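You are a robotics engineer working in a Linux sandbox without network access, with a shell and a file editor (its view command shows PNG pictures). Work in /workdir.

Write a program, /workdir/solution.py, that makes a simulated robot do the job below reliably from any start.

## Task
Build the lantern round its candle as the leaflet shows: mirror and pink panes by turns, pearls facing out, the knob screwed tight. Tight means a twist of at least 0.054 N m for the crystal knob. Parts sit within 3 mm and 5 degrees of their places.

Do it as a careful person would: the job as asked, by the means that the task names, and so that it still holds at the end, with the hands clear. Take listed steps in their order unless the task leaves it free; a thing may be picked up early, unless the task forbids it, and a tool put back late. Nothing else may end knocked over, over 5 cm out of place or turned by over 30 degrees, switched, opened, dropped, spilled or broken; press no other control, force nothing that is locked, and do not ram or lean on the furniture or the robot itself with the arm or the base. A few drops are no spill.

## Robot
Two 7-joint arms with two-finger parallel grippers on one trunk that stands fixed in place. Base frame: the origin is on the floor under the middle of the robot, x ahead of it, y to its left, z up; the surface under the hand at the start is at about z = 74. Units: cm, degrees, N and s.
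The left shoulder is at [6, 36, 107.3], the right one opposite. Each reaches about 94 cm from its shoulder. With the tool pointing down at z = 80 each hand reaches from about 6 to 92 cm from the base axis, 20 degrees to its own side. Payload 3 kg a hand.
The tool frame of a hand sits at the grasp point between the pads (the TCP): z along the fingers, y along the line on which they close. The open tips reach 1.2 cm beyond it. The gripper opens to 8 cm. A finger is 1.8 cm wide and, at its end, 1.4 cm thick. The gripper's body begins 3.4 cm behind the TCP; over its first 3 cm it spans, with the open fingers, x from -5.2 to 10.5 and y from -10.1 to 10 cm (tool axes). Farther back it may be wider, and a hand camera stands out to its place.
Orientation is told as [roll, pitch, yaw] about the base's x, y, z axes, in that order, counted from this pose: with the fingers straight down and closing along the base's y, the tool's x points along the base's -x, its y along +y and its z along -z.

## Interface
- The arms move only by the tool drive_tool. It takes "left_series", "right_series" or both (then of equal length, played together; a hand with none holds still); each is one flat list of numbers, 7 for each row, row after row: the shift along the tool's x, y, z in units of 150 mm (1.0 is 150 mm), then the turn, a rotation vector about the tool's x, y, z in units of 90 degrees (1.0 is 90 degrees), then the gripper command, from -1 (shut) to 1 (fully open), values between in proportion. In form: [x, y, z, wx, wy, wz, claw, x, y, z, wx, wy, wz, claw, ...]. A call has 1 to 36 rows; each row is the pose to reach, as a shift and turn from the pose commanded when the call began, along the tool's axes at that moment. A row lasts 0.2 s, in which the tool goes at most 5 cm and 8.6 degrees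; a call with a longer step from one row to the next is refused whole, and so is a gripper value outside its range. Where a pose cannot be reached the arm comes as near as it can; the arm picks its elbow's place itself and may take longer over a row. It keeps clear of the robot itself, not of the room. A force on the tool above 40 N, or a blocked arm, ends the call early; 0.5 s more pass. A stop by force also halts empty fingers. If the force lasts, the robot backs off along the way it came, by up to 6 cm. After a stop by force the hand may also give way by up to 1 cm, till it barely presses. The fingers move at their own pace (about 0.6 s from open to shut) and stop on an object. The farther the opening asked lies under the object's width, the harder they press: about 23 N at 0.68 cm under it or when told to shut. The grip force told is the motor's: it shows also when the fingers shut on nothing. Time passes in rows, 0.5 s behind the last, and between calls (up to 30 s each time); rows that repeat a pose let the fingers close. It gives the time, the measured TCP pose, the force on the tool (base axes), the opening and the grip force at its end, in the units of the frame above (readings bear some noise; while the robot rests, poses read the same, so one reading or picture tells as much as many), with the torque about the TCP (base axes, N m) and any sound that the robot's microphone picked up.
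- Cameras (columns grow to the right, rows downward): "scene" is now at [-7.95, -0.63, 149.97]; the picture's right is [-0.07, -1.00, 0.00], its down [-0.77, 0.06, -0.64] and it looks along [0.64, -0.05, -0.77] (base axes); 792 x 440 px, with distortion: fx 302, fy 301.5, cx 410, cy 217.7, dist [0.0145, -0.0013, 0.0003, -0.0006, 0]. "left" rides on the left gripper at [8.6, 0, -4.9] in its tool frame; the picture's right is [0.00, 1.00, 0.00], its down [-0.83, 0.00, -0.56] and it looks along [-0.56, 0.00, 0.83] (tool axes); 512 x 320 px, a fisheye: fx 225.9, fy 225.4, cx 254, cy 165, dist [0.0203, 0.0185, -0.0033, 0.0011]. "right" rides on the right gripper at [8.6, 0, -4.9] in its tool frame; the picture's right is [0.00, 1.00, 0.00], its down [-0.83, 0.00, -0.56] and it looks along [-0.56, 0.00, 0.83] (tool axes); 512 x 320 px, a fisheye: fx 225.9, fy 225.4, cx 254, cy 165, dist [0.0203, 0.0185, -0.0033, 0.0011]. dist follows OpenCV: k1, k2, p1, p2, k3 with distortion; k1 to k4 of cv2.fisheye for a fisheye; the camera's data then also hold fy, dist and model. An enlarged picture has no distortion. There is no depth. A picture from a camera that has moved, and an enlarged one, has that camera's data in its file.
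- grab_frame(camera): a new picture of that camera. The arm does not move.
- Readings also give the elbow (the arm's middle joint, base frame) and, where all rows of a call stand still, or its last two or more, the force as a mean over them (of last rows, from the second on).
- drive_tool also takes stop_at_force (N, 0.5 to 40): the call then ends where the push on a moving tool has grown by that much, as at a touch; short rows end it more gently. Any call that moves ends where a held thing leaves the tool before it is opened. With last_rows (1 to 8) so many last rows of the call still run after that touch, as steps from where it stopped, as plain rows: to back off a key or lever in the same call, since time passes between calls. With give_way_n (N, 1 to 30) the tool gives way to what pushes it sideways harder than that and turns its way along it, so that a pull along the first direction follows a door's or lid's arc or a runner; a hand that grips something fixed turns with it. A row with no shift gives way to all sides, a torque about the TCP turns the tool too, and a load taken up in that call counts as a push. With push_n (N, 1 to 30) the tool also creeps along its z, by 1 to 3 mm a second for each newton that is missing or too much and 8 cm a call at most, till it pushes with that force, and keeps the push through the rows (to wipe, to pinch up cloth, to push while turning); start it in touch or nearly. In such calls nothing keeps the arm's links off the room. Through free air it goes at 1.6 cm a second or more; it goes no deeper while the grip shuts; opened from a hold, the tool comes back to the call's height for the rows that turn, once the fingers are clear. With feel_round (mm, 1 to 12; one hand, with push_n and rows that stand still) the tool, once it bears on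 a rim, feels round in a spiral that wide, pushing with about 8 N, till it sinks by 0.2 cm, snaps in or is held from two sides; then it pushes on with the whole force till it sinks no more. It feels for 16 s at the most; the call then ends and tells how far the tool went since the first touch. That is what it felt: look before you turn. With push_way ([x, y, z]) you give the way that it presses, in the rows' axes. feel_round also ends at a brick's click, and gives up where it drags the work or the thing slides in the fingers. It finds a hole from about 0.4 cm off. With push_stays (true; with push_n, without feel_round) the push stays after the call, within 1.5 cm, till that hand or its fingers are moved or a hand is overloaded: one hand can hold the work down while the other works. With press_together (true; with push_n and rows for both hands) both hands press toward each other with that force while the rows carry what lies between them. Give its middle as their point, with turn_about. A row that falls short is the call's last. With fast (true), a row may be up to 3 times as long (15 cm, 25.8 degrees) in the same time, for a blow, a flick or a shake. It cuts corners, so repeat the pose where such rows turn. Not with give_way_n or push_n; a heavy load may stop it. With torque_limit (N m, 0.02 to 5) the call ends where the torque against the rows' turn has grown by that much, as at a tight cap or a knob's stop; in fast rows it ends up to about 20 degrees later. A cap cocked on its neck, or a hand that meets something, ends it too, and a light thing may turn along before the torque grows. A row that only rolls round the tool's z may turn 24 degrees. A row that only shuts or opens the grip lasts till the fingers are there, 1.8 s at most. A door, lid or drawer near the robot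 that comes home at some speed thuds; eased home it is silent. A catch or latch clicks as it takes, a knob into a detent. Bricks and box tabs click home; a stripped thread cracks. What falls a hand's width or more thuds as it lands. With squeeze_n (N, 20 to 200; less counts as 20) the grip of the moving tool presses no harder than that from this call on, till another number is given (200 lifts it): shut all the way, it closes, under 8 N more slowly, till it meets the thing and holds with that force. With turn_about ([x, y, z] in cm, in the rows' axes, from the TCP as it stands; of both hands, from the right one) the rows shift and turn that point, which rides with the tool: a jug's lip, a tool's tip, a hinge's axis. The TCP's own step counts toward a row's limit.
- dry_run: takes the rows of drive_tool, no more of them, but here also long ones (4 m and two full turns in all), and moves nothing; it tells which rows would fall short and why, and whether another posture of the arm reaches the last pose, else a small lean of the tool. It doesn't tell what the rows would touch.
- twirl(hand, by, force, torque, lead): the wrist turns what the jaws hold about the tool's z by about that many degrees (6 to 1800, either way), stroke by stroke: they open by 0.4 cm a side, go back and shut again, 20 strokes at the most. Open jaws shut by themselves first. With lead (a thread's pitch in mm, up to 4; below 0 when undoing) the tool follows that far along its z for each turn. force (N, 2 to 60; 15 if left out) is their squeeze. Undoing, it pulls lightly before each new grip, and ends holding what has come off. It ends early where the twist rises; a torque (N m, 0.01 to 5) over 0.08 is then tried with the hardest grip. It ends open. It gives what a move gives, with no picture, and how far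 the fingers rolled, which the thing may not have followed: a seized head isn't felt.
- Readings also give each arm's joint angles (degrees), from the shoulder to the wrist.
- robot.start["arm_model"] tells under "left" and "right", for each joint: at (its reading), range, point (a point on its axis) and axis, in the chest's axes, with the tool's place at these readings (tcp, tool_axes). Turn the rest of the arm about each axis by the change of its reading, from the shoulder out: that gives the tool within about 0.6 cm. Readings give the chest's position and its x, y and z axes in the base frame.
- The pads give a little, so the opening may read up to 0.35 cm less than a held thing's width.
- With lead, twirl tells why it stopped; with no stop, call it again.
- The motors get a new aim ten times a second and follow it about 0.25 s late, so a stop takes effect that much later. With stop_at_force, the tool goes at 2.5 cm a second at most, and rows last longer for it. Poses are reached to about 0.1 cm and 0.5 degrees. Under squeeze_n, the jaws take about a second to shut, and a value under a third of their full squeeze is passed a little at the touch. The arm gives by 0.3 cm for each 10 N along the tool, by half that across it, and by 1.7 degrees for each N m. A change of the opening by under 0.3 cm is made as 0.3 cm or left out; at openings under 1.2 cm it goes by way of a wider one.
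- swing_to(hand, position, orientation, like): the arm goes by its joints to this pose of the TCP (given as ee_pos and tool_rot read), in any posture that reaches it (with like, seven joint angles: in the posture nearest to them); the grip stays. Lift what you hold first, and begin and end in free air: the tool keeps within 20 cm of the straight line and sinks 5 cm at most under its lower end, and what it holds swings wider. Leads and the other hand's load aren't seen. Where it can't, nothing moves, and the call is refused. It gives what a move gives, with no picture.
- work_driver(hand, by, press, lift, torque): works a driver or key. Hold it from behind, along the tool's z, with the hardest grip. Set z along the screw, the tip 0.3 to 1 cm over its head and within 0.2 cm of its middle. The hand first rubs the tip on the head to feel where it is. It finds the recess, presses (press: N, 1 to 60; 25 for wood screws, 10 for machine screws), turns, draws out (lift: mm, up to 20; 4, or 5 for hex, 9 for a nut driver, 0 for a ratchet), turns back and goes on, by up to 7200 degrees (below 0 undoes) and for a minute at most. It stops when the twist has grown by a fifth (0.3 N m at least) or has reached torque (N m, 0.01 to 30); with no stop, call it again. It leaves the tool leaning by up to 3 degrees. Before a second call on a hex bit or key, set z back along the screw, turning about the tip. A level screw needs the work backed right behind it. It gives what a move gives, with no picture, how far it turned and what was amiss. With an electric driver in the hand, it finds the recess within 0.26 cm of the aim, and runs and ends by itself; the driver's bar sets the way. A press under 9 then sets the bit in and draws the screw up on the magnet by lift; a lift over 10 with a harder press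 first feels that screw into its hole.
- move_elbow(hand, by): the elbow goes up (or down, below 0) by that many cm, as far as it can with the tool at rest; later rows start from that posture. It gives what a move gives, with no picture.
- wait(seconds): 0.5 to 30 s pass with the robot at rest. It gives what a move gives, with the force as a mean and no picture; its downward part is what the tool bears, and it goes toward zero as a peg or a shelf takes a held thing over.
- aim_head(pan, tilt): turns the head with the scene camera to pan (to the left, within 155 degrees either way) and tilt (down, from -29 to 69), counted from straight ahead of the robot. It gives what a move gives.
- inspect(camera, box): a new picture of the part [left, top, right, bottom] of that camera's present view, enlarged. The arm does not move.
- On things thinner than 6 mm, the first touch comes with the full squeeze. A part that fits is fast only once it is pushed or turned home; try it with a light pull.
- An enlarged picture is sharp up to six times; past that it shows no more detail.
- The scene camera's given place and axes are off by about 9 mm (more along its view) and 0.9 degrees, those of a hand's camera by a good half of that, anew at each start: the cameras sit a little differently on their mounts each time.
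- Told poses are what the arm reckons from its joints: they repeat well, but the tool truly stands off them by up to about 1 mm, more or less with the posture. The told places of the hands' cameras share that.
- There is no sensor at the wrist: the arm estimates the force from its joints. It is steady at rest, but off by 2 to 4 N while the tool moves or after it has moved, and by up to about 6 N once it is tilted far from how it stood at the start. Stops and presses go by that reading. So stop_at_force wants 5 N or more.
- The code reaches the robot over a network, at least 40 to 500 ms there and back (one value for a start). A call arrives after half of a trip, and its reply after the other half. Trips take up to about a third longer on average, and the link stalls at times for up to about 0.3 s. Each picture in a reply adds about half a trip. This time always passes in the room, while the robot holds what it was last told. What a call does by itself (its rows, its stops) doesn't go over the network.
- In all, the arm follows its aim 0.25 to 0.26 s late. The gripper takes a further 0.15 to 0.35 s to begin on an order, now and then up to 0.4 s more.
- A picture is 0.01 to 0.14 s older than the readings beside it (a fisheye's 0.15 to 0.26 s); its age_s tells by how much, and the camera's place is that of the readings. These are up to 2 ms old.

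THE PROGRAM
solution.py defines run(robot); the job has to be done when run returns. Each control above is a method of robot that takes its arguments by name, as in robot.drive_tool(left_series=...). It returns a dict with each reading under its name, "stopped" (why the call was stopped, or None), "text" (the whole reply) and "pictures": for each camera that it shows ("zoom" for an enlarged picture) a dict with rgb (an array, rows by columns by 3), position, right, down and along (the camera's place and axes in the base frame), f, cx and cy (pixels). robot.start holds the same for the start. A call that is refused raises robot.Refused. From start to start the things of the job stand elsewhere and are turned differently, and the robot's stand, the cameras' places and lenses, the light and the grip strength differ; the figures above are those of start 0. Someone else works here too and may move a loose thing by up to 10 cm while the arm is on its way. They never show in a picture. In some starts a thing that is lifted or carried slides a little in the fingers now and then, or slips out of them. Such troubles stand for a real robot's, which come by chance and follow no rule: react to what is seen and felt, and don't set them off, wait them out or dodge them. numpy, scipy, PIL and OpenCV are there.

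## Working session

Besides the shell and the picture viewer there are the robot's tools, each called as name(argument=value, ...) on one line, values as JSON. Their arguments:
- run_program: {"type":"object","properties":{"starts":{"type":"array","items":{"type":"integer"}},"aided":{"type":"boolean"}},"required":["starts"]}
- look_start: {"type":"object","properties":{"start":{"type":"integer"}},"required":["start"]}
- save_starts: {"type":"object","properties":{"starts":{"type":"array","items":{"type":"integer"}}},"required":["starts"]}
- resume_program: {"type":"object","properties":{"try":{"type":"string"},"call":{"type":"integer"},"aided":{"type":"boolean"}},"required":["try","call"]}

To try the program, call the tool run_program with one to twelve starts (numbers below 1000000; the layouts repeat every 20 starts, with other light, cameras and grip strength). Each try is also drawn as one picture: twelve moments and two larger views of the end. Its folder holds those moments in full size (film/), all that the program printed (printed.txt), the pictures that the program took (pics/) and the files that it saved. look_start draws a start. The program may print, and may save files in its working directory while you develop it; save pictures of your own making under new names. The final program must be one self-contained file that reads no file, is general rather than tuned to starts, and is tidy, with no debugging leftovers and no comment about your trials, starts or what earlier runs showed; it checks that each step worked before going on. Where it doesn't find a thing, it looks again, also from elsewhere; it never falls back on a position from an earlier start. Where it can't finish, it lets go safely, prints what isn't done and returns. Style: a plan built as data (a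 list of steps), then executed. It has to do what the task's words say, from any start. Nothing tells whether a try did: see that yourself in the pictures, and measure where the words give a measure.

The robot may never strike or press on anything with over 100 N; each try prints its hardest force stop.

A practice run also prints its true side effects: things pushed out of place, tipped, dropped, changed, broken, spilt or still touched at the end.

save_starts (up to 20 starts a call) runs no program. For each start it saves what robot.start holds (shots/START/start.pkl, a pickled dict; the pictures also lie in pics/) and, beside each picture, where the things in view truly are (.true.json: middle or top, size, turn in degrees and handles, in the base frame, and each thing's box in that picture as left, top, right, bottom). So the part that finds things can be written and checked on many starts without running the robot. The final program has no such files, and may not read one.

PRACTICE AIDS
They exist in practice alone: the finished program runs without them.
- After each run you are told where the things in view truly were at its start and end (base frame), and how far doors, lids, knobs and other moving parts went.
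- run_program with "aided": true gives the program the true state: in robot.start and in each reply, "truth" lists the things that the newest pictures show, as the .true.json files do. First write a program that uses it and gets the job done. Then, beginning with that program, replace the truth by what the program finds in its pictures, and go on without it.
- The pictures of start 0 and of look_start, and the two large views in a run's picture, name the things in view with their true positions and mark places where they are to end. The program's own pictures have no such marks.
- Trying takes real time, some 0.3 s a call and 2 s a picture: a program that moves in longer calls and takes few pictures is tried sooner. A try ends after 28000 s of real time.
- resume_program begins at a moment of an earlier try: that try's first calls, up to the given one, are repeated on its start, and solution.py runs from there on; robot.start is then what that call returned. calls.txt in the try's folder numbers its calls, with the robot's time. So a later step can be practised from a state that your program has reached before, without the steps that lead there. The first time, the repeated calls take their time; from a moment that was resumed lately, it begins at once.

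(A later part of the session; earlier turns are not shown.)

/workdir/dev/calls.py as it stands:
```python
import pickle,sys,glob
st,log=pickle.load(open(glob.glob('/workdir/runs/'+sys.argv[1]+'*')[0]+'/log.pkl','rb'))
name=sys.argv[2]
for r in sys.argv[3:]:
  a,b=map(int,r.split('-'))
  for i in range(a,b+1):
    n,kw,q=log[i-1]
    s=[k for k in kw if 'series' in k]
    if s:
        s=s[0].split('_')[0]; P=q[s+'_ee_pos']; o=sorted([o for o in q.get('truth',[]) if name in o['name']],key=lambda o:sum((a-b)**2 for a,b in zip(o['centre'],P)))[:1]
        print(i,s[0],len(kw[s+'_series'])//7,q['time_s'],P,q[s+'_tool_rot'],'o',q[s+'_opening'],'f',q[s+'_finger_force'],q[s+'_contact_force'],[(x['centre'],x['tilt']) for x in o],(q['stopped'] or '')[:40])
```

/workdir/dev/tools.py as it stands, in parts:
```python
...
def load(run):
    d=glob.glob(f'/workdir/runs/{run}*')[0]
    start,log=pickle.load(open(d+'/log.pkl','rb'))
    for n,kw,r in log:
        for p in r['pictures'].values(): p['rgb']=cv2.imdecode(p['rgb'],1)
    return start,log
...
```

```bash
cd /workdir; python3 - <<'E'
import pickle
for d in ('026_start126','022_start97','022_start99'):
    start,log=pickle.load(open('runs/'+d+'/log.pkl','rb'))
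    prev=None
    for i,(n,kw,r) in enumerate(log):
        for o in r.get('truth') or ():
            if o['name']=='crystal knob':
                k=(o['centre'],o['tilt'],o['yaw'])
                if k!=prev: print(d,i+1,n,{a:b for a,b in o.items() if a not in('name','box')})
                prev=k
E
cat build.sh
```

```text
026_start126 1 drive_tool {'centre': [52.3, -18.5, 76.2], 'size': [2.7, 2.8, 3.7], 'yaw': -19.0, 'tilt': 80, 'foot_top_z': [74.6, 77.9]}
026_start126 375 drive_tool {'centre': [60.9, -20.2, 76.9], 'size': [2.7, 2.8, 3.7], 'yaw': 167.0, 'tilt': 144, 'foot_top_z': [74.3, 79.4]}
026_start126 376 wait {'centre': [61.6, -19.7, 76.9], 'size': [2.7, 2.8, 3.7], 'yaw': 158.0, 'tilt': 146, 'foot_top_z': [74.4, 79.3]}
026_start126 441 drive_tool {'centre': [61.6, -19.8, 76.9], 'size': [2.7, 2.8, 3.7], 'yaw': 159.0, 'tilt': 146, 'foot_top_z': [74.4, 79.3]}
026_start126 442 drive_tool {'centre': [61.6, -19.8, 79.9], 'size': [2.7, 2.8, 3.7], 'yaw': 159.0, 'tilt': 146, 'foot_top_z': [77.4, 82.3]}
026_start126 443 drive_tool {'centre': [61.5, -19.8, 81.6], 'size': [2.7, 2.8, 3.7], 'yaw': 159.0, 'tilt': 146, 'foot_top_z': [79.1, 84.0]}
026_start126 444 drive_tool {'centre': [62.2, -20.3, 81.6], 'size': [2.7, 2.8, 3.7], 'yaw': -119.0, 'tilt': 146, 'foot_top_z': [79.1, 84.0]}
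026_start126 445 drive_tool {'centre': [62.2, -20.3, 79.6], 'size': [2.7, 2.8, 3.7], 'yaw': -119.0, 'tilt': 146, 'foot_top_z': [77.2, 82.1]}
026_start126 446 drive_tool {'centre': [62.2, -20.3, 76.9], 'size': [2.7, 2.8, 3.7], 'yaw': -119.0, 'tilt': 146, 'foot_top_z': [74.4, 79.3]}
026_start126 448 drive_tool {'centre': [62.3, -20.4, 76.9], 'size': [2.7, 2.8, 3.7], 'yaw': -118.0, 'tilt': 146, 'foot_top_z': [74.4, 79.3]}
026_start126 943 drive_tool {'centre': [62.3, -20.4, 79.9], 'size': [2.7, 2.8, 3.7], 'yaw': -118.0, 'tilt': 146, 'foot_top_z': [77.4, 82.4]}
026_start126 944 drive_tool {'centre': [62.2, -20.4, 98.5], 'size': [2.7, 2.8, 3.7], 'yaw': -118.0, 'tilt': 146, 'foot_top_z': [96.1, 101.0]}
026_start126 945 drive_tool {'centre': [67.7, 8.0, 98.5], 'size': [2.7, 2.8, 3.7], 'yaw': -86.0, 'tilt': 146, 'foot_top_z': [96.0, 101.0]}
026_start126 946 drive_tool {'centre': [67.8, 8.0, 95.8], 'size': [2.7, 2.8, 3.7], 'yaw': -86.0, 'tilt': 146, 'foot_top_z': [93.3, 98.3]}
026_start126 947 drive_tool {'centre': [67.7, 7.9, 95.8], 'size': [2.7, 2.8, 3.7], 'yaw': -86.0, 'tilt': 146, 'foot_top_z': [93.3, 98.3]}
026_start126 948 wait {'centre': [67.7, 8.0, 95.8], 'size': [2.7, 2.8, 3.7], 'yaw': -86.0, 'tilt': 146, 'foot_top_z': [93.3, 98.3]}
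026_start126 954 drive_tool {'centre': [67.8, 7.9, 98.5], 'size': [2.7, 2.8, 3.7], 'yaw': -86.0, 'tilt': 146, 'foot_top_z': [96.0, 100.9]}
026_start126 955 drive_tool {'centre': [67.8, 8.0, 98.5], 'size': [2.7, 2.8, 3.7], 'yaw': -86.0, 'tilt': 146, 'foot_top_z': [96.0, 101.0]}
026_start126 956 drive_tool {'centre': [67.8, 8.0, 95.7], 'size': [2.7, 2.8, 3.7], 'yaw': -85.0, 'tilt': 146, 'foot_top_z': [93.2, 98.2]}
026_start126 957 drive_tool {'centre': [67.8, 8.0, 95.8], 'size': [2.7, 2.8, 3.7], 'yaw': -85.0, 'tilt': 146, 'foot_top_z': [93.3, 98.2]}
026_start126 958 wait {'centre': [67.8, 8.0, 95.7], 'size': [2.7, 2.8, 3.7], 'yaw': -85.0, 'tilt': 146, 'foot_top_z': [93.3, 98.2]}
026_start126 965 drive_tool {'centre': [67.8, 8.0, 98.4], 'size': [2.7, 2.8, 3.7], 'yaw': -85.0, 'tilt': 146, 'foot_top_z': [95.9, 100.9]}
026_start126 966 drive_tool {'centre': [67.8, 8.0, 98.5], 'size': [2.7, 2.8, 3.7], 'yaw': -85.0, 'tilt': 146, 'foot_top_z': [96.0, 101.0]}
026_start126 967 drive_tool {'centre': [67.7, 8.0, 95.8], 'size': [2.7, 2.8, 3.7], 'yaw': -85.0, 'tilt': 146, 'foot_top_z': [93.3, 98.2]}
026_start126 968 drive_tool {'centre': [67.8, 8.0, 95.8], 'size': [2.7, 2.8, 3.7], 'yaw': -85.0, 'tilt': 146, 'foot_top_z': [93.3, 98.3]}
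026_start126 975 drive_tool {'centre': [67.8, 8.0, 98.4], 'size': [2.7, 2.8, 3.7], 'yaw': -85.0, 'tilt': 146, 'foot_top_z': [95.9, 100.9]}
026_start126 976 drive_tool {'centre': [67.8, 8.0, 98.5], 'size': [2.7, 2.8, 3.7], 'yaw': -85.0, 'tilt': 146, 'foot_top_z': [96.0, 100.9]}
026_start126 977 drive_tool {'centre': [67.8, 8.0, 95.7], 'size': [2.7, 2.8, 3.7], 'yaw': -85.0, 'tilt': 146, 'foot_top_z': [93.3, 98.2]}
026_start126 978 drive_tool {'centre': [67.8, 8.0, 95.8], 'size': [2.7, 2.8, 3.7], 'yaw': -85.0, 'tilt': 146, 'foot_top_z': [93.3, 98.3]}
026_start126 986 drive_tool {'centre': [67.8, 8.0, 98.4], 'size': [2.7, 2.8, 3.7], 'yaw': -85.0, 'tilt': 146, 'foot_top_z': [96.0, 100.9]}
026_start126 987 drive_tool {'centre': [62.1, -20.4, 98.6], 'size': [2.7, 2.8, 3.7], 'yaw': -118.0, 'tilt': 146, 'foot_top_z': [96.1, 101.0]}
026_start126 988 drive_tool {'centre': [62.2, -20.5, 80.0], 'size': [2.7, 2.8, 3.7], 'yaw': -118.0, 'tilt': 146, 'foot_top_z': [77.5, 82.4]}
026_start126 989 drive_tool {'centre': [62.2, -20.3, 76.9], 'size': [2.7, 2.8, 3.7], 'yaw': -118.0, 'tilt': 146, 'foot_top_z': [74.4, 79.3]}
026_start126 990 drive_tool {'centre': [62.2, -20.3, 76.9], 'size': [2.7, 2.8, 3.7], 'yaw': -117.0, 'tilt': 146, 'foot_top_z': [74.4, 79.3]}
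022_start97 1 drive_tool {'centre': [50.8, -32.4, 76.2], 'size': [2.7, 2.8, 3.7], 'yaw': -177.0, 'tilt': 80, 'foot_top_z': [74.6, 77.9]}
022_start97 489 drive_tool {'centre': [50.7, -32.3, 76.2], 'size': [2.7, 2.8, 3.7], 'yaw': -174.0, 'tilt': 80, 'foot_top_z': [74.6, 77.9]}
022_start97 490 drive_tool {'centre': [50.7, -32.3, 79.2], 'size': [2.7, 2.8, 3.7], 'yaw': -174.0, 'tilt': 80, 'foot_top_z': [77.5, 80.8]}
022_start97 491 drive_tool {'centre': [50.8, -32.3, 81.2], 'size': [2.7, 2.8, 3.7], 'yaw': -174.0, 'tilt': 80, 'foot_top_z': [79.6, 82.8]}
022_start97 492 drive_tool {'centre': [47.7, -25.4, 81.2], 'size': [2.7, 2.8, 3.7], 'yaw': -17.0, 'tilt': 80, 'foot_top_z': [79.6, 82.8]}
022_start97 493 drive_tool {'centre': [47.6, -25.0, 81.2], 'size': [2.7, 2.8, 3.7], 'yaw': -9.0, 'tilt': 80, 'foot_top_z': [79.6, 82.8]}
022_start97 494 drive_tool {'centre': [47.6, -24.8, 79.3], 'size': [2.7, 2.8, 3.7], 'yaw': -8.0, 'tilt': 80, 'foot_top_z': [77.7, 80.9]}
022_start97 495 drive_tool {'centre': [47.6, -24.9, 76.2], 'size': [2.7, 2.8, 3.7], 'yaw': -8.0, 'tilt': 80, 'foot_top_z': [74.6, 77.9]}
022_start97 496 drive_tool {'centre': [47.6, -24.9, 76.2], 'size': [2.7, 2.8, 3.7], 'yaw': -9.0, 'tilt': 80, 'foot_top_z': [74.6, 77.9]}
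022_start97 519 drive_tool {'centre': [47.7, -24.8, 76.3], 'size': [2.7, 2.8, 3.7], 'yaw': -17.0, 'tilt': 80, 'foot_top_z': [74.6, 77.9]}
022_start97 520 drive_tool {'centre': [47.7, -24.8, 79.2], 'size': [2.7, 2.8, 3.7], 'yaw': -17.0, 'tilt': 80, 'foot_top_z': [77.5, 80.8]}
022_start97 521 drive_tool {'centre': [47.6, -24.8, 82.3], 'size': [2.7, 2.8, 3.7], 'yaw': -17.0, 'tilt': 80, 'foot_top_z': [80.7, 84.0]}
022_start97 522 drive_tool {'centre': [47.1, -24.9, 82.2], 'size': [2.7, 2.8, 3.7], 'yaw': -10.0, 'tilt': 6, 'foot_top_z': [80.2, 84.2]}
022_start97 523 drive_tool {'centre': [47.1, -24.9, 80.2], 'size': [2.7, 2.8, 3.7], 'yaw': -10.0, 'tilt': 6, 'foot_top_z': [78.2, 82.2]}
022_start97 524 drive_tool {'centre': [47.1, -24.9, 76.9], 'size': [2.7, 2.8, 3.7], 'yaw': -10.0, 'tilt': 6, 'foot_top_z': [74.9, 78.9]}
022_start97 525 drive_tool {'centre': [47.3, -24.9, 76.8], 'size': [2.7, 2.8, 3.7], 'yaw': -10.0, 'tilt': 0, 'foot_top_z': [75.0, 78.7]}
022_start97 546 drive_tool {'centre': [47.2, -24.9, 76.9], 'size': [2.7, 2.8, 3.7], 'yaw': -10.0, 'tilt': 0, 'foot_top_z': [75.0, 78.7]}
022_start97 547 drive_tool {'centre': [47.2, -25.0, 79.8], 'size': [2.7, 2.8, 3.7], 'yaw': -10.0, 'tilt': 1, 'foot_top_z': [78.0, 81.7]}
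022_start97 548 drive_tool {'centre': [47.1, -24.9, 97.4], 'size': [2.7, 2.8, 3.7], 'yaw': -10.0, 'tilt': 0, 'foot_top_z': [95.5, 99.2]}
022_start97 549 drive_tool {'centre': [45.5, -36.4, 76.9], 'size': [2.7, 2.8, 3.7], 'yaw': -44.0, 'tilt': 145, 'foot_top_z': [74.4, 79.3]}
022_start97 550 wait {'centre': [47.8, -39.2, 75.8], 'size': [2.7, 2.8, 3.7], 'yaw': -150.0, 'tilt': 180, 'foot_top_z': [74.0, 77.7]}
022_start99 1 drive_tool {'centre': [52.7, -27.8, 76.2], 'size': [2.7, 2.8, 3.7], 'yaw': -88.0, 'tilt': 80, 'foot_top_z': [74.6, 77.9]}
022_start99 367 drive_tool {'centre': [52.6, -27.8, 76.3], 'size': [2.7, 2.8, 3.7], 'yaw': -86.0, 'tilt': 80, 'foot_top_z': [74.6, 77.9]}
022_start99 368 drive_tool {'centre': [52.6, -27.8, 79.2], 'size': [2.7, 2.8, 3.7], 'yaw': -86.0, 'tilt': 80, 'foot_top_z': [77.6, 80.8]}
022_start99 369 drive_tool {'centre': [52.6, -27.8, 81.1], 'size': [2.7, 2.8, 3.7], 'yaw': -86.0, 'tilt': 80, 'foot_top_z': [79.5, 82.8]}
022_start99 370 drive_tool {'centre': [53.7, -20.3, 81.1], 'size': [2.7, 2.8, 3.7], 'yaw': 23.0, 'tilt': 80, 'foot_top_z': [79.5, 82.8]}
022_start99 371 drive_tool {'centre': [53.7, -20.3, 79.2], 'size': [2.7, 2.8, 3.7], 'yaw': 23.0, 'tilt': 80, 'foot_top_z': [77.6, 80.9]}
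022_start99 372 drive_tool {'centre': [53.8, -20.3, 76.2], 'size': [2.7, 2.8, 3.7], 'yaw': 23.0, 'tilt': 80, 'foot_top_z': [74.6, 77.9]}
022_start99 373 drive_tool {'centre': [53.8, -20.3, 76.2], 'size': [2.7, 2.8, 3.7], 'yaw': 21.0, 'tilt': 80, 'foot_top_z': [74.6, 77.9]}
022_start99 395 drive_tool {'centre': [53.8, -20.2, 76.3], 'size': [2.7, 2.8, 3.7], 'yaw': 12.0, 'tilt': 80, 'foot_top_z': [74.6, 77.9]}
022_start99 396 drive_tool {'centre': [53.8, -20.2, 79.3], 'size': [2.7, 2.8, 3.7], 'yaw': 12.0, 'tilt': 80, 'foot_top_z': [77.6, 80.9]}
022_start99 397 drive_tool {'centre': [53.8, -20.3, 82.1], 'size': [2.7, 2.8, 3.7], 'yaw': 12.0, 'tilt': 80, 'foot_top_z': [80.4, 83.8]}
022_start99 398 drive_tool {'centre': [53.3, -20.4, 81.8], 'size': [2.7, 2.8, 3.7], 'yaw': 21.0, 'tilt': 9, 'foot_top_z': [79.6, 83.9]}
022_start99 399 drive_tool {'centre': [53.3, -20.4, 79.8], 'size': [2.7, 2.8, 3.7], 'yaw': 21.0, 'tilt': 9, 'foot_top_z': [77.6, 81.9]}
022_start99 400 drive_tool {'centre': [53.3, -20.3, 77.0], 'size': [2.7, 2.8, 3.7], 'yaw': 21.0, 'tilt': 8, 'foot_top_z': [74.8, 79.1]}
022_start99 401 drive_tool {'centre': [53.3, -20.4, 77.0], 'size': [2.7, 2.8, 3.7], 'yaw': 21.0, 'tilt': 8, 'foot_top_z': [74.8, 79.1]}
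022_start99 402 drive_tool {'centre': [53.4, -20.2, 76.8], 'size': [2.7, 2.8, 3.7], 'yaw': 21.0, 'tilt': 0, 'foot_top_z': [75.0, 78.7]}
022_start99 424 drive_tool {'centre': [53.2, -20.1, 76.8], 'size': [2.7, 2.8, 3.7], 'yaw': 21.0, 'tilt': 0, 'foot_top_z': [75.0, 78.7]}
022_start99 425 drive_tool {'centre': [53.3, -20.2, 79.9], 'size': [2.7, 2.8, 3.7], 'yaw': 21.0, 'tilt': 0, 'foot_top_z': [78.0, 81.7]}
022_start99 426 drive_tool {'centre': [53.3, -20.2, 97.3], 'size': [2.7, 2.8, 3.7], 'yaw': 21.0, 'tilt': 0, 'foot_top_z': [95.4, 99.1]}
022_start99 427 drive_tool {'centre': [57.5, -10.3, 75.8], 'size': [2.7, 2.8, 3.7], 'yaw': 23.0, 'tilt': 0, 'foot_top_z': [74.0, 77.7]}
022_start99 451 drive_tool {'centre': [57.3, -10.3, 75.9], 'size': [2.7, 2.8, 3.7], 'yaw': 23.0, 'tilt': 1, 'foot_top_z': [74.0, 77.7]}
022_start99 452 drive_tool {'centre': [57.3, -10.3, 78.8], 'size': [2.7, 2.8, 3.7], 'yaw': 23.0, 'tilt': 1, 'foot_top_z': [77.0, 80.7]}
#!/bin/bash
# ./build.sh            -> final solution.py ;  ./build.sh dev [extra.py] -> with logging hook
cd /workdir
cat src/*.py > dev/lantern.py
if [ "$1" = dev ]; then cat dev/lantern.py $2 dev/hook.py > solution.py; else cp dev/lantern.py solution.py; fi
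python3 -m py_compile solution.py && wc -l solution.py
```

```bash
cd /workdir; python3 dev/odd.py 026 | head -70; cat dev/odd.py; cat dev/postures.py
```

```text
026/120 r 398 59 -36 98 | 0 -22 50 | 9 -0 -11 137 32 34 -78  ->  59 -36 81 | 0 -22 50 | 7 23 -5 133 64 20 -108
026/120 r 416 53 -33 102 | 0 0 -25 | 52 -15 -47 137 -14 54 39  ->  56 -42 102 | 0 -0 65 | 69 -15 -73 130 -17 56 -60
026/120 r 422 53 -33 103 | -0 0 -25 | 50 -15 -45 136 -13 56 38  ->  56 -42 103 | 0 -0 65 | 68 -15 -73 129 -17 57 -59
026/120 r 433 59 -36 81 | 0 0 63 | 46 34 -43 128 44 34 -92  ->  59 -36 98 | 0 0 63 | 70 10 -71 128 13 49 -72
026/122 r 400 59 -44 98 | 0 -22 44 | 5 1 -16 135 32 35 -80  ->  59 -43 81 | 0 -22 44 | 2 24 -10 131 64 23 -109
026/122 r 418 54 -40 102 | -0 0 -33 | 51 -14 -54 135 -14 54 39  ->  56 -49 102 | 0 0 57 | 71 -19 -82 128 -22 57 -55
026/122 r 424 54 -40 103 | -0 -0 -32 | 50 -15 -53 134 -15 56 39  ->  56 -49 103 | 0 -0 57 | 69 -20 -80 127 -23 59 -55
026/126 r 692 42 -50 108 | -0 0 0 | -52 -33 28 146 16 65 -35  ->  55 -21 103 | 0 0 4 | -51 -7 67 129 8 54 7
026/126 r 735 42 -50 108 | 0 -0 -0 | -69 -40 42 145 28 69 -45  ->  56 -20 102 | 0 -0 5 | -75 -33 85 125 37 64 -14
026/126 r 783 50 -30 102 | 0 -0 95 | -42 -21 48 142 20 54 -102  ->  43 -15 102 | -0 0 16 | -42 -42 66 142 42 66 -20
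026/126 r 844 42 -50 108 | -0 -0 -0 | -71 -41 44 145 29 70 -46  ->  57 -25 102 | 0 0 -1 | -81 -32 85 125 37 64 -14
026/127 r 389 51 -26 81 | 0 -0 52 | 60 25 -42 141 41 26 -69  ->  52 -26 97 | 0 -0 52 | 77 -13 -64 141 -16 46 -28
026/127 r 393 45 -24 102 | -0 0 -12 | 55 -27 -38 148 -19 56 44  ->  50 -32 102 | 0 -0 78 | 72 -34 -64 140 -34 61 -47
026/127 r 399 45 -24 103 | 0 -0 -12 | 55 -26 -37 147 -19 56 44  ->  50 -32 103 | 0 -0 78 | 72 -32 -63 140 -33 61 -48
026/127 r 422 45 -24 102 | -0 0 -12 | 80 -41 -59 146 -39 65 60  ->  50 -32 103 | 0 -0 78 | 88 -60 -71 137 -56 80 -31
026/127 r 428 45 -24 103 | -0 -0 -12 | 80 -42 -58 145 -39 66 60  ->  50 -32 103 | -0 0 78 | 88 -60 -70 137 -56 81 -31
026/128 r 436 66 -36 98 | 0 -22 40 | 25 11 -27 124 36 34 -70  ->  66 -36 81 | 0 -22 40 | 16 32 -15 120 64 23 -94
026/128 r 451 69 -34 97 | 0 52 41 | 29 60 -38 52 -1 116 -45  ->  60 -33 102 | -0 0 -25 | 65 5 -63 123 5 55 24
026/128 r 458 63 -42 102 | -0 -0 65 | 45 12 -53 116 12 57 -79  ->  60 -33 104 | 0 0 -25 | 63 3 -60 122 3 56 26
026/132 r 394 58 -41 98 | -0 -22 35 | 7 -2 -14 140 30 28 -67  ->  58 -41 81 | -0 -22 35 | 4 23 -6 134 71 16 -104
026/132 r 413 52 -37 102 | 0 0 -30 | 44 -15 -45 138 -14 54 39  ->  55 -47 102 | 0 -0 60 | 62 -17 -72 131 -20 56 -57
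026/132 r 420 53 -37 103 | 0 0 -30 | 44 -16 -45 136 -13 56 39  ->  55 -47 103 | 0 0 60 | 62 -16 -72 130 -18 58 -58
026/132 r 432 59 -41 80 | 0 -0 10 | 42 35 -44 128 45 34 -46  ->  59 -41 98 | 0 -0 10 | 67 12 -74 128 15 49 -26
026/132 r 444 54 -16 93 | 0 0 57 | 80 14 -58 131 18 42 -48  ->  54 -16 97 | 0 -0 57 | 84 8 -62 130 10 46 -42
026/132 r 461 54 -16 93 | 0 -0 67 | 80 14 -58 132 18 42 -58  ->  54 -16 93 | 0 0 -113 | 87 18 -65 131 24 43 119
026/135 r 422 57 -34 98 | 0 -22 52 | 25 -3 -26 140 31 32 -77  ->  57 -34 81 | 0 -22 52 | 22 23 -18 135 72 24 -113
026/135 r 440 51 -32 102 | -0 0 -23 | 63 -22 -56 139 -21 56 45  ->  55 -40 102 | -0 -0 67 | 78 -34 -78 131 -38 63 -44
026/135 r 446 52 -32 103 | -0 0 -23 | 62 -21 -54 138 -21 57 44  ->  55 -40 103 | -0 0 67 | 79 -34 -77 130 -38 65 -44
026/137 r 403 63 -31 98 | -0 -22 46 | 32 6 -28 131 34 31 -69  ->  63 -31 81 | 0 -22 46 | 26 29 -18 126 70 22 -100
026/137 r 418 65 -29 97 | -0 52 46 | 45 54 -46 70 1 108 -46  ->  57 -29 102 | 0 -0 -20 | 83 -10 -73 129 -12 54 37
026/138 r 371 54 -31 98 | 0 0 -142 | 39 -5 -33 138 -4 46 -209  ->  54 -31 82 | 0 0 -142 | 134 -27 -133 138 -42 30 -182
import sys; sys.path.insert(0,'/workdir/dev')
from ik import *
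import os
for d in sorted(x for p in sys.argv[1].split(',') for x in glob.glob(f'/workdir/runs/{p}*')):
    st,log=pickle.load(open(d+'/log.pkl','rb'))
    for s in ('left','right'):
        was=False; prev=None
        for i,(n,kw,q) in enumerate(log):
            if s+'_series' not in kw: continue
            j=q[s+'_joint angles']; odd=abs(j[2])>60 or abs(j[4])>60
            f=lambda q:' '.join(f'{v:.0f}' for v in q[s+'_ee_pos'])+' | '+' '.join(f'{v:.0f}' for v in q[s+'_tool_rot'])+' | '+' '.join(f'{v:.0f}' for v in q[s+'_joint angles'])
            if odd and not was: print(os.path.basename(d).replace('_start','/'),s[0],i+1,f(prev),' -> ',f(q))
            was=odd; prev=q
import sys; sys.path.insert(0,'/workdir/dev')
from ik import *
import os
print(AM['right']['range'])
for d in sorted(x for p in sys.argv[1].split(',') for x in glob.glob(f'/workdir/runs/{p}*')):
    st,log=pickle.load(open(d+'/log.pkl','rb')); out=[]
    for s in ('left','right'):
        Q=np.array([[i+1,*q[s+'_joint angles'],*q[s+'_ee_pos']] for i,(n,kw,q) in enumerate(log) if s+'_series' in kw])
        odd=(np.abs(Q[:,3])>60)|(np.abs(Q[:,5])>60)
        out.append(f'{s[0]} j3 {Q[:,3].min():.0f}..{Q[:,3].max():.0f} j4 ..{Q[:,4].max():.0f} j5 {Q[:,5].min():.0f}..{Q[:,5].max():.0f} j6 {Q[:,6].min():.0f}.. j7 {Q[:,7].min():.0f}..{Q[:,7].max():.0f} odd {odd.sum()}'+(f'@{Q[odd][0,0]:.0f}' if odd.any() else ''))
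    print(os.path.basename(d).replace('_start','/'),' | '.join(out), 'short:',sum('out of reach' in q['text'] for n,kw,q in log if 'text' in q))
```

```bash
cd /workdir; python3 - <<'E'
import pickle,glob,numpy as np
for d in sorted(glob.glob('runs/026*')+glob.glob('runs/023*')):
    st,log=pickle.load(open(d+'/log.pkl','rb'))
    out=[]
    for s in ('left','right'):
        E=np.array([q[s+'_elbow'] for n,kw,q in log if s+'_elbow' in q])
        out.append(f"{s[0]} x {E[:,0].min():.0f}..{E[:,0].max():.0f} y {E[:,1].min():.0f}..{E[:,1].max():.0f} z {E[:,2].min():.0f}..")
    print(d[5:],' | '.join(out))
E
python3 dev/calls.py 026_start138 drive_tool 365-385 | cut -c1-220
```

```text
023_start102 l x -7..29 y 20..38 z 126.. | r x -12..30 y -45..-16 z 129..
023_start103 l x -3..29 y 22..40 z 127.. | r x -4..37 y -41..-21 z 118..
023_start104 l x -7..25 y 23..44 z 131.. | r x -10..32 y -44..-8 z 120..
023_start105 l x -3..33 y 20..38 z 125.. | r x -6..33 y -38..-25 z 126..
023_start106 l x -3..33 y 23..38 z 123.. | r x -4..34 y -39..-18 z 117..
023_start107 l x -11..31 y 15..64 z 123.. | r x -12..36 y -66..-22 z 113..
023_start108 l x -3..33 y 18..37 z 122.. | r x -11..32 y -43..-11 z 119..
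023_start109 l x -3..31 y 22..38 z 127.. | r x -5..30 y -41..-22 z 127..
023_start110 l x -3..29 y 21..41 z 128.. | r x -7..29 y -58..-19 z 123..
023_start111 l x -3..33 y 14..38 z 118.. | r x -11..27 y -43..-30 z 132..
023_start112 l x -5..33 y 15..37 z 119.. | r x -10..26 y -65..-19 z 121..
023_start113 l x -3..34 y 21..37 z 119.. | r x -5..33 y -45..-19 z 118..
026_start120 l x -4..33 y 18..36 z 121.. | r x -10..32 y -44..-20 z 120..
026_start121 l x -3..32 y 21..37 z 123.. | r x -5..37 y -43..-24 z 113..
026_start122 l x -6..29 y 19..41 z 127.. | r x -12..34 y -54..-18 z 119..
026_start123 l x -3..29 y 22..41 z 127.. | r x -5..36 y -41..-20 z 112..
026_start126 l x -10..35 y 23..41 z 122.. | r x -13..33 y -52..-13 z 117..
026_start127 l x -9..29 y 26..39 z 129.. | r x -13..37 y -62..-21 z 117..
026_start128 l x -3..31 y 16..38 z 123.. | r x -7..37 y -44..-20 z 109..
026_start132 l x -5..33 y 15..37 z 119.. | r x -10..34 y -48..-23 z 118..
026_start135 l x -8..29 y 23..38 z 128.. | r x -10..30 y -60..-16 z 119..
026_start137 l x -3..31 y 23..36 z 125.. | r x -6..33 y -61..-18 z 113..
026_start138 l x -3..31 y 20..39 z 123.. | r x -4..39 y -62..-24 z 102..
026_start139 l x -3..32 y 23..38 z 125.. | r x -3..36 y -41..-18 z 115..
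367 r 13 527.8 [56.8, -31.36, 101.08] [0.1, -0.2, 77.2] o 7.96 f 0.1 [0.0, 0.5, 1.6] [] 
370 r 18 534.6 [53.98, -30.93, 98.15] [0.0, 0.2, -142.4] o 7.96 f 0.1 [1.3, 1.1, 4.0] [] 
371 r 6 537.4 [53.99, -30.94, 81.71] [0.0, 0.1, -142.4] o 4.57 f 0.0 [1.0, -0.3, 0.7] [] 
374 r 2 539.8 [53.93, -30.91, 80.68] [0.0, 0.1, -141.9] o 4.57 f 0.0 [1.1, 0.5, 2.1] [] 
375 r 7 541.8 [53.92, -30.88, 77.23] [0.0, 0.1, -141.9] o 4.57 f 0.1 [0.3, 1.4, 4.0] [] 
376 r 3 543.4 [53.94, -30.86, 77.25] [0.3, -0.2, -141.9] o 2.66 f 22.8 [-0.3, 0.8, 3.6] [] 
377 r 2 544.4 [53.96, -30.89, 80.22] [0.3, -0.2, -142.0] o 2.66 f 22.9 [1.2, 0.5, 1.5] [] 
378 r 1 545.2 [53.94, -30.91, 82.13] [0.3, -0.2, -142.0] o 2.66 f 23.3 [2.0, 1.8, 1.0] [] 
379 r 21 550.0 [66.03, -27.5, 82.12] [0.2, 0.0, 56.3] o 2.66 f 23.1 [0.7, 0.1, 3.8] [] 
380 r 1 550.8 [66.64, -27.32, 82.18] [0.3, 0.0, 48.1] o 2.66 f 23.2 [1.4, -0.4, 1.2] [] 
381 r 1 551.6 [66.53, -27.37, 80.14] [0.3, 0.0, 48.3] o 2.66 f 22.9 [0.1, 0.8, 1.6] [] 
382 r 12 554.8 [66.62, -27.4, 77.22] [0.3, 0.0, 48.2] o 2.66 f 23.2 [1.5, 0.3, 2.5] [] stopped in row 12 (right hand): the forc
383 r 3 556.4 [66.62, -27.4, 77.22] [0.3, 0.0, 48.2] o 3.96 f 0.1 [1.4, 0.2, 2.0] [] 
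384 r 3 557.6 [66.61, -27.43, 80.63] [0.3, 0.0, 48.2] o 3.96 f 0.1 [1.1, -0.5, 1.0] [] 
385 r 5 559.2 [66.61, -27.54, 97.15] [0.3, -0.1, 48.2] o 7.96 f 0.1 [-0.3, 0.0, 2.3] [] 
```

```bash
cd /workdir
python3 - <<'E'
import pickle,glob,numpy as np
st,log=pickle.load(open('runs/026_start138/log.pkl','rb'))
for i in range(368,440):
    n,kw,q=log[i]
    if n in('drive_tool','swing_to') and ('right_series' in kw or n=='swing_to'): print(i+1,n,q['right_ee_pos'],q['right_tool_rot'],q['right_joint angles'],q['right_elbow'])
E
head -3 runs/026_start138/calls.txt; sed -n 383,387p runs/026_start138/calls.txt | cut -c1-200; cat dev/hook.py
```

```text
370 drive_tool [53.98, -30.93, 98.15] [0.0, 0.2, -142.4] [39.1, -4.9, -33.0, 137.9, -3.6, 46.2, -208.9] [12.14, -36.8, 139.4]
371 drive_tool [53.99, -30.94, 81.71] [0.0, 0.1, -142.4] [134.1, -27.4, -133.4, 137.6, -42.5, 29.6, -181.7] [24.0, -45.91, 132.7]
374 drive_tool [53.93, -30.91, 80.68] [0.0, 0.1, -141.9] [133.2, -30.1, -133.0, 137.0, -47.2, 29.9, -179.0] [24.59, -47.0, 131.78]
375 drive_tool [53.92, -30.88, 77.23] [0.0, 0.1, -141.9] [135.3, -36.5, -136.6, 134.4, -56.4, 29.3, -172.8] [26.8, -48.62, 129.11]
376 drive_tool [53.94, -30.86, 77.25] [0.3, -0.2, -141.9] [135.7, -36.4, -136.7, 134.4, -56.7, 29.6, -172.3] [26.8, -48.4, 129.19]
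377 drive_tool [53.96, -30.89, 80.22] [0.3, -0.2, -142.0] [130.8, -32.8, -130.7, 136.1, -52.0, 31.9, -175.6] [24.9, -48.29, 130.91]
378 drive_tool [53.94, -30.91, 82.13] [0.3, -0.2, -142.0] [128.1, -30.1, -127.2, 137.1, -48.1, 33.1, -178.2] [23.6, -47.79, 132.1]
379 drive_tool [66.03, -27.5, 82.12] [0.2, 0.0, 56.3] [142.4, -45.0, -132.1, 111.5, -47.0, 45.6, -18.9] [30.5, -47.21, 125.69]
380 drive_tool [66.64, -27.32, 82.18] [0.3, 0.0, 48.1] [143.8, -45.2, -133.2, 110.0, -45.8, 45.8, -11.7] [30.88, -46.7, 125.61]
381 drive_tool [66.53, -27.37, 80.14] [0.3, 0.0, 48.3] [143.0, -48.8, -132.5, 109.3, -50.4, 45.8, -9.4] [31.61, -47.71, 123.9]
382 drive_tool [66.62, -27.4, 77.22] [0.3, 0.0, 48.2] [142.7, -53.9, -132.4, 107.5, -55.9, 45.8, -6.8] [32.61, -48.6, 121.39]
383 drive_tool [66.62, -27.4, 77.22] [0.3, 0.0, 48.2] [142.7, -53.9, -132.5, 107.5, -55.9, 45.8, -6.8] [32.61, -48.6, 121.39]
384 drive_tool [66.61, -27.43, 80.63] [0.3, 0.0, 48.2] [140.1, -50.7, -128.9, 109.0, -53.5, 48.2, -7.9] [31.4, -48.89, 123.31]
385 drive_tool [66.61, -27.54, 97.15] [0.3, -0.1, 48.2] [129.2, -37.0, -112.8, 108.9, -38.8, 61.4, -15.6] [25.49, -47.91, 130.6]
386 drive_tool [60.15, -25.54, 102.46] [0.1, 0.1, -17.2] [118.7, -12.4, -105.2, 121.1, -14.2, 56.4, 38.3] [17.2, -40.0, 137.72]
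390 drive_tool [64.74, -33.92, 102.48] [0.2, -0.3, 72.8] [112.6, -34.7, -100.5, 111.4, -37.3, 66.6, -46.0] [20.9, -50.58, 132.42]
393 drive_tool [60.54, -25.2, 102.72] [0.2, -0.2, -16.6] [119.6, -13.2, -105.6, 120.2, -15.2, 56.9, 38.6] [17.61, -40.18, 137.6]
396 drive_tool [65.05, -33.57, 102.79] [0.1, -0.3, 73.3] [113.6, -35.1, -100.7, 110.5, -37.5, 67.2, -46.1] [21.2, -50.49, 132.29]
399 drive_tool [66.47, -27.39, 98.15] [0.1, -21.9, 49.2] [113.9, -38.4, -104.9, 122.2, -36.7, 35.5, -20.9] [21.89, -52.2, 130.82]
400 drive_tool [66.51, -27.45, 81.34] [-0.2, -22.1, 49.4] [133.7, -48.6, -132.3, 119.8, -52.0, 18.2, -13.8] [29.3, -51.48, 124.0]
403 drive_tool [66.45, -27.56, 80.37] [-0.1, -22.1, 46.6] [136.1, -48.2, -135.2, 119.7, -53.3, 15.8, -9.4] [29.8, -50.91, 123.99]
404 drive_tool [66.46, -27.57, 76.85] [-0.1, -22.0, 46.6] [139.8, -51.7, -140.0, 117.2, -56.7, 13.1, -7.4] [31.39, -50.5, 121.92]
405 drive_tool [66.46, -27.57, 76.86] [-0.1, -22.1, 46.6] [139.8, -51.7, -140.0, 117.2, -56.7, 13.1, -7.4] [31.39, -50.5, 121.92]
406 drive_tool [66.43, -27.52, 79.89] [-0.1, -22.0, 46.6] [136.3, -48.9, -135.6, 119.3, -54.4, 15.8, -8.7] [30.0, -50.91, 123.6]
407 drive_tool [66.4, -27.54, 82.62] [-0.1, -22.0, 46.6] [132.9, -46.6, -131.2, 120.9, -52.1, 18.3, -10.1] [28.7, -51.32, 125.09]
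408 drive_tool [66.88, -27.21, 82.76] [-0.2, 51.9, 49.5] [163.6, -91.7, -95.1, 58.1, -97.7, 136.0, -11.3] [38.6, -37.0, 105.59]
409 drive_tool [66.85, -27.35, 80.74] [-0.3, 51.7, 49.1] [163.5, -96.3, -90.7, 57.8, -104.3, 137.1, -11.7] [38.41, -36.99, 103.7]
410 drive_tool [66.75, -27.31, 79.3] [-0.3, 51.7, 49.2] [163.6, -98.6, -89.3, 57.5, -107.1, 137.0, -11.9] [38.29, -36.89, 102.69]
411 drive_tool [66.7, -27.35, 78.83] [-0.3, 51.7, 48.7] [163.7, -98.9, -89.5, 57.0, -107.0, 136.6, -11.6] [38.29, -36.81, 102.49]
412 drive_tool [66.61, -27.35, 78.58] [-0.3, 51.7, 48.7] [163.6, -99.1, -89.6, 57.2, -107.0, 136.5, -11.3] [38.29, -36.91, 102.41]
413 drive_tool [66.6, -27.45, 78.29] [-0.3, 51.7, 48.7] [163.5, -99.2, -89.8, 57.2, -107.0, 136.2, -11.4] [38.3, -36.9, 102.29]
414 drive_tool [66.6, -27.43, 78.1] [-0.3, 51.7, 48.7] [163.6, -99.4, -89.9, 57.1, -107.1, 136.1, -11.4] [38.2, -36.91, 102.19]
415 drive_tool [66.61, -27.43, 78.11] [-0.3, 51.7, 48.7] [163.6, -99.4, -89.9, 57.0, -107.1, 136.1, -11.4] [38.2, -36.91, 102.19]
416 drive_tool [66.6, -27.47, 78.23] [-0.3, 51.7, 48.7] [163.5, -99.3, -89.9, 57.1, -107.0, 136.1, -11.4] [38.2, -36.91, 102.19]
417 drive_tool [66.6, -27.47, 78.23] [-0.3, 51.7, 48.2] [163.7, -99.3, -89.7, 56.6, -106.9, 136.2, -11.2] [38.31, -36.79, 102.19]
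418 drive_tool [66.6, -27.47, 78.36] [-0.3, 51.7, 48.2] [163.7, -99.2, -89.7, 56.8, -106.8, 136.3, -11.1] [38.29, -36.91, 102.31]
419 drive_tool [66.64, -27.37, 97.13] [-0.2, 51.5, 48.3] [163.6, -78.2, -94.4, 57.5, -87.7, 143.5, -12.8] [38.11, -36.89, 113.21]
420 drive_tool [60.74, -23.86, 102.44] [-0.2, -0.2, -30.7] [121.3, -80.9, -74.9, 113.2, -75.7, 100.2, 87.7] [28.79, -58.19, 114.39]
423 drive_tool [63.26, -33.06, 102.43] [0.1, 0.2, 59.0] [113.7, -80.9, -75.3, 110.4, -76.2, 100.6, -12.5] [25.7, -60.99, 114.41]
426 drive_tool [60.71, -24.04, 103.47] [0.1, 0.0, -30.9] [118.8, -71.7, -77.9, 113.2, -68.4, 93.3, 85.5] [27.3, -57.9, 118.8]
430 drive_tool [63.22, -33.16, 103.5] [0.2, 0.0, 59.2] [113.9, -80.8, -74.2, 109.8, -75.5, 101.5, -12.8] [25.7, -61.01, 114.59]
433 drive_tool [66.4, -27.52, 98.1] [-0.1, 0.3, 72.3] [123.2, -82.7, -80.5, 105.1, -80.6, 97.5, -22.9] [29.9, -57.6, 112.7]
434 drive_tool [66.42, -27.42, 82.05] [-0.1, 0.3, 72.9] [123.6, -83.1, -99.7, 107.4, -86.4, 79.0, -22.7] [30.19, -57.82, 109.7]
437 drive_tool [66.38, -27.5, 81.04] [0.1, -0.1, 84.4] [123.6, -83.7, -100.6, 107.2, -86.8, 78.0, -34.5] [30.2, -57.8, 109.31]
438 drive_tool [66.39, -27.49, 77.51] [0.1, 0.0, 84.3] [125.4, -82.6, -105.8, 106.1, -86.9, 72.8, -34.3] [30.8, -57.21, 109.19]
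439 drive_tool [66.4, -27.51, 77.52] [0.1, -0.1, 84.3] [125.4, -82.6, -105.8, 106.1, -86.9, 72.8, -34.3] [30.8, -57.21, 109.19]
440 drive_tool [66.38, -27.45, 80.52] [0.1, -0.1, 84.3] [124.6, -80.4, -103.3, 107.2, -84.4, 74.6, -34.4] [30.5, -57.39, 110.71]
1 2.0 s drive_tool
2 4.2 s drive_tool
3 5.3 s aim_head
383 556.4 s drive_tool
384 557.6 s drive_tool
385 559.2 s drive_tool
386 561.8 s drive_tool
387 562.9 s wait


# ================= development hook
import pickle as _pickle, time as _time, traceback as _tb
_run = run
_LOG = []
class _Proxy:
    def __init__(s, r): s._r = r; s.start = r.start; s.Refused = r.Refused; s.n = 0; s.truth = r.start.get('truth')
    def __getattr__(s, name):
        f = getattr(s._r, name)
        def g(**kw):
            s.n += 1
            r = f(**kw)
            q = {k: v for k, v in r.items() if k != 'pictures'}
            q['pictures'] = {c: {k: (cv2.imencode('.png', v)[1] if k == 'rgb' else v) for k, v in p.items()} for c, p in r.get('pictures', {}).items()}
            _LOG.append((name, kw, q))
            if r.get('truth'): s.truth = r['truth']
            if r.get('stopped') and 'as much as was asked' not in r['stopped']: print(f'   [{s.n}] stopped:', r['stopped'])
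            extra = [l for l in r.get('text', '').split('\n') if l and not l.startswith(('time_s', 'left_', 'right_', 'chest', 'head pan', 'left joints allow', 'right joints allow', 'taken')) and 'an f, cx' not in l and 'mean' not in l and 'so far' not in l and l != r.get('stopped')]
            if extra and name != 'dry_run': print(f'   [{s.n}] {name}:', ' | '.join(extra)[:400])
            return r
        return g
PROXY = None
def run(robot):
    global PROXY
    np.set_printoptions(precision=2, suppress=True, linewidth=170)
    PROXY = _Proxy(robot)
    import sys; _out = sys.stdout; sys.stdout = open('out.txt', 'w', buffering=1)
    try:
        _run(PROXY)
    except Exception:
        print(_tb.format_exc())
    finally:
        _pickle.dump((dict(robot.start), _LOG), open('log.pkl', 'wb')); _pickle.dump(globals().get('_TRACE'), open('trace.pkl', 'wb'))
```

```bash
cd /workdir; cat dev/ik.py; python3 - <<'E'
import pickle,glob,numpy as np
for d in sorted(glob.glob('runs/026*')):
    st,log=pickle.load(open(d+'/log.pkl','rb'))
    for i,(n,kw,q) in enumerate(log):
        if n=='swing_to':
            s=kw['hand']; p=[x for m,k,x in log[:i] if s+'_joint angles' in x][-1]
            print(d[5:],i+1,s,p[s+'_joint angles'],'->',q[s+'_joint angles'],round(q['time_s']-p['time_s'],1))
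E
```

```text
import sys; sys.path.insert(0,'/workdir/dev')
from tools import *
ST=pickle.load(open('/workdir/shots/0/start.pkl','rb')); AM=ST['arm_model']; CH=np.array(ST['chest position'])
def fk(side,q,links=False):
    m=AM[side]; T=np.eye(4); pts=[]
    for at,p,a,v in zip(m['at'],m['point'],m['axis'],q):
        pts.append(carry(T,p)+CH); T=T@shift(*p)@turn(*np.multiply(a,v-at))@shift(*-np.array(p))
    t=shift(*m['tcp']); t[:3,:3]=np.array(m['tool_axes']).T
    t=shift(*CH)@T@t
    return (t,np.array(pts)) if links else t
def ik(side,goal,q0,w=0.003):
    lo,hi=np.array(AM[side]['range']).T
    f=lambda q:np.r_[six_of(between(goal,fk(side,q)))*[1,1,1,.3,.3,.3],w*(q-q0)]
    r=least_squares(f,np.clip(q0,lo+3.1,hi-3.1),bounds=(lo+3,hi-3)); return r.x,np.linalg.norm(r.fun[:6])
if __name__=='__main__':
    for s in ('left','right'): print(s,AM[s]['range'],fk(s,ST[s+'_joint angles'])[:3].round(2).tolist())
    rows=[]
    for d in sorted(glob.glob('/workdir/runs/01[57]*')):
        st,log=pickle.load(open(d+'/log.pkl','rb'))
        for name,kw,q in log:
            if name=='drive_tool':
                for s,sg in (('left',1),('right',-1)):
                    if s+'_series' in kw:
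                        p=np.array(q[s+'_ee_pos']); e=q[s+'_elbow']; rows.append((sg,*p,span(p,(6,36*sg,0)),*e,*q[s+'_joint angles']))
    A=np.array(rows)
    for sg in (1,-1):
        B=A[A[:,0]==sg][:,1:]; print('x y z d | elbow | joints'); print(np.percentile(B,[0,1,50,99,100],axis=0).round())
026_start126 882 right [-144.4, 45.8, 131.0, 144.1, -34.5, 73.2, 8.3] -> [23.7, -38.2, -40.0, 145.1, -25.6, 68.2, 0.8] 6.2
```

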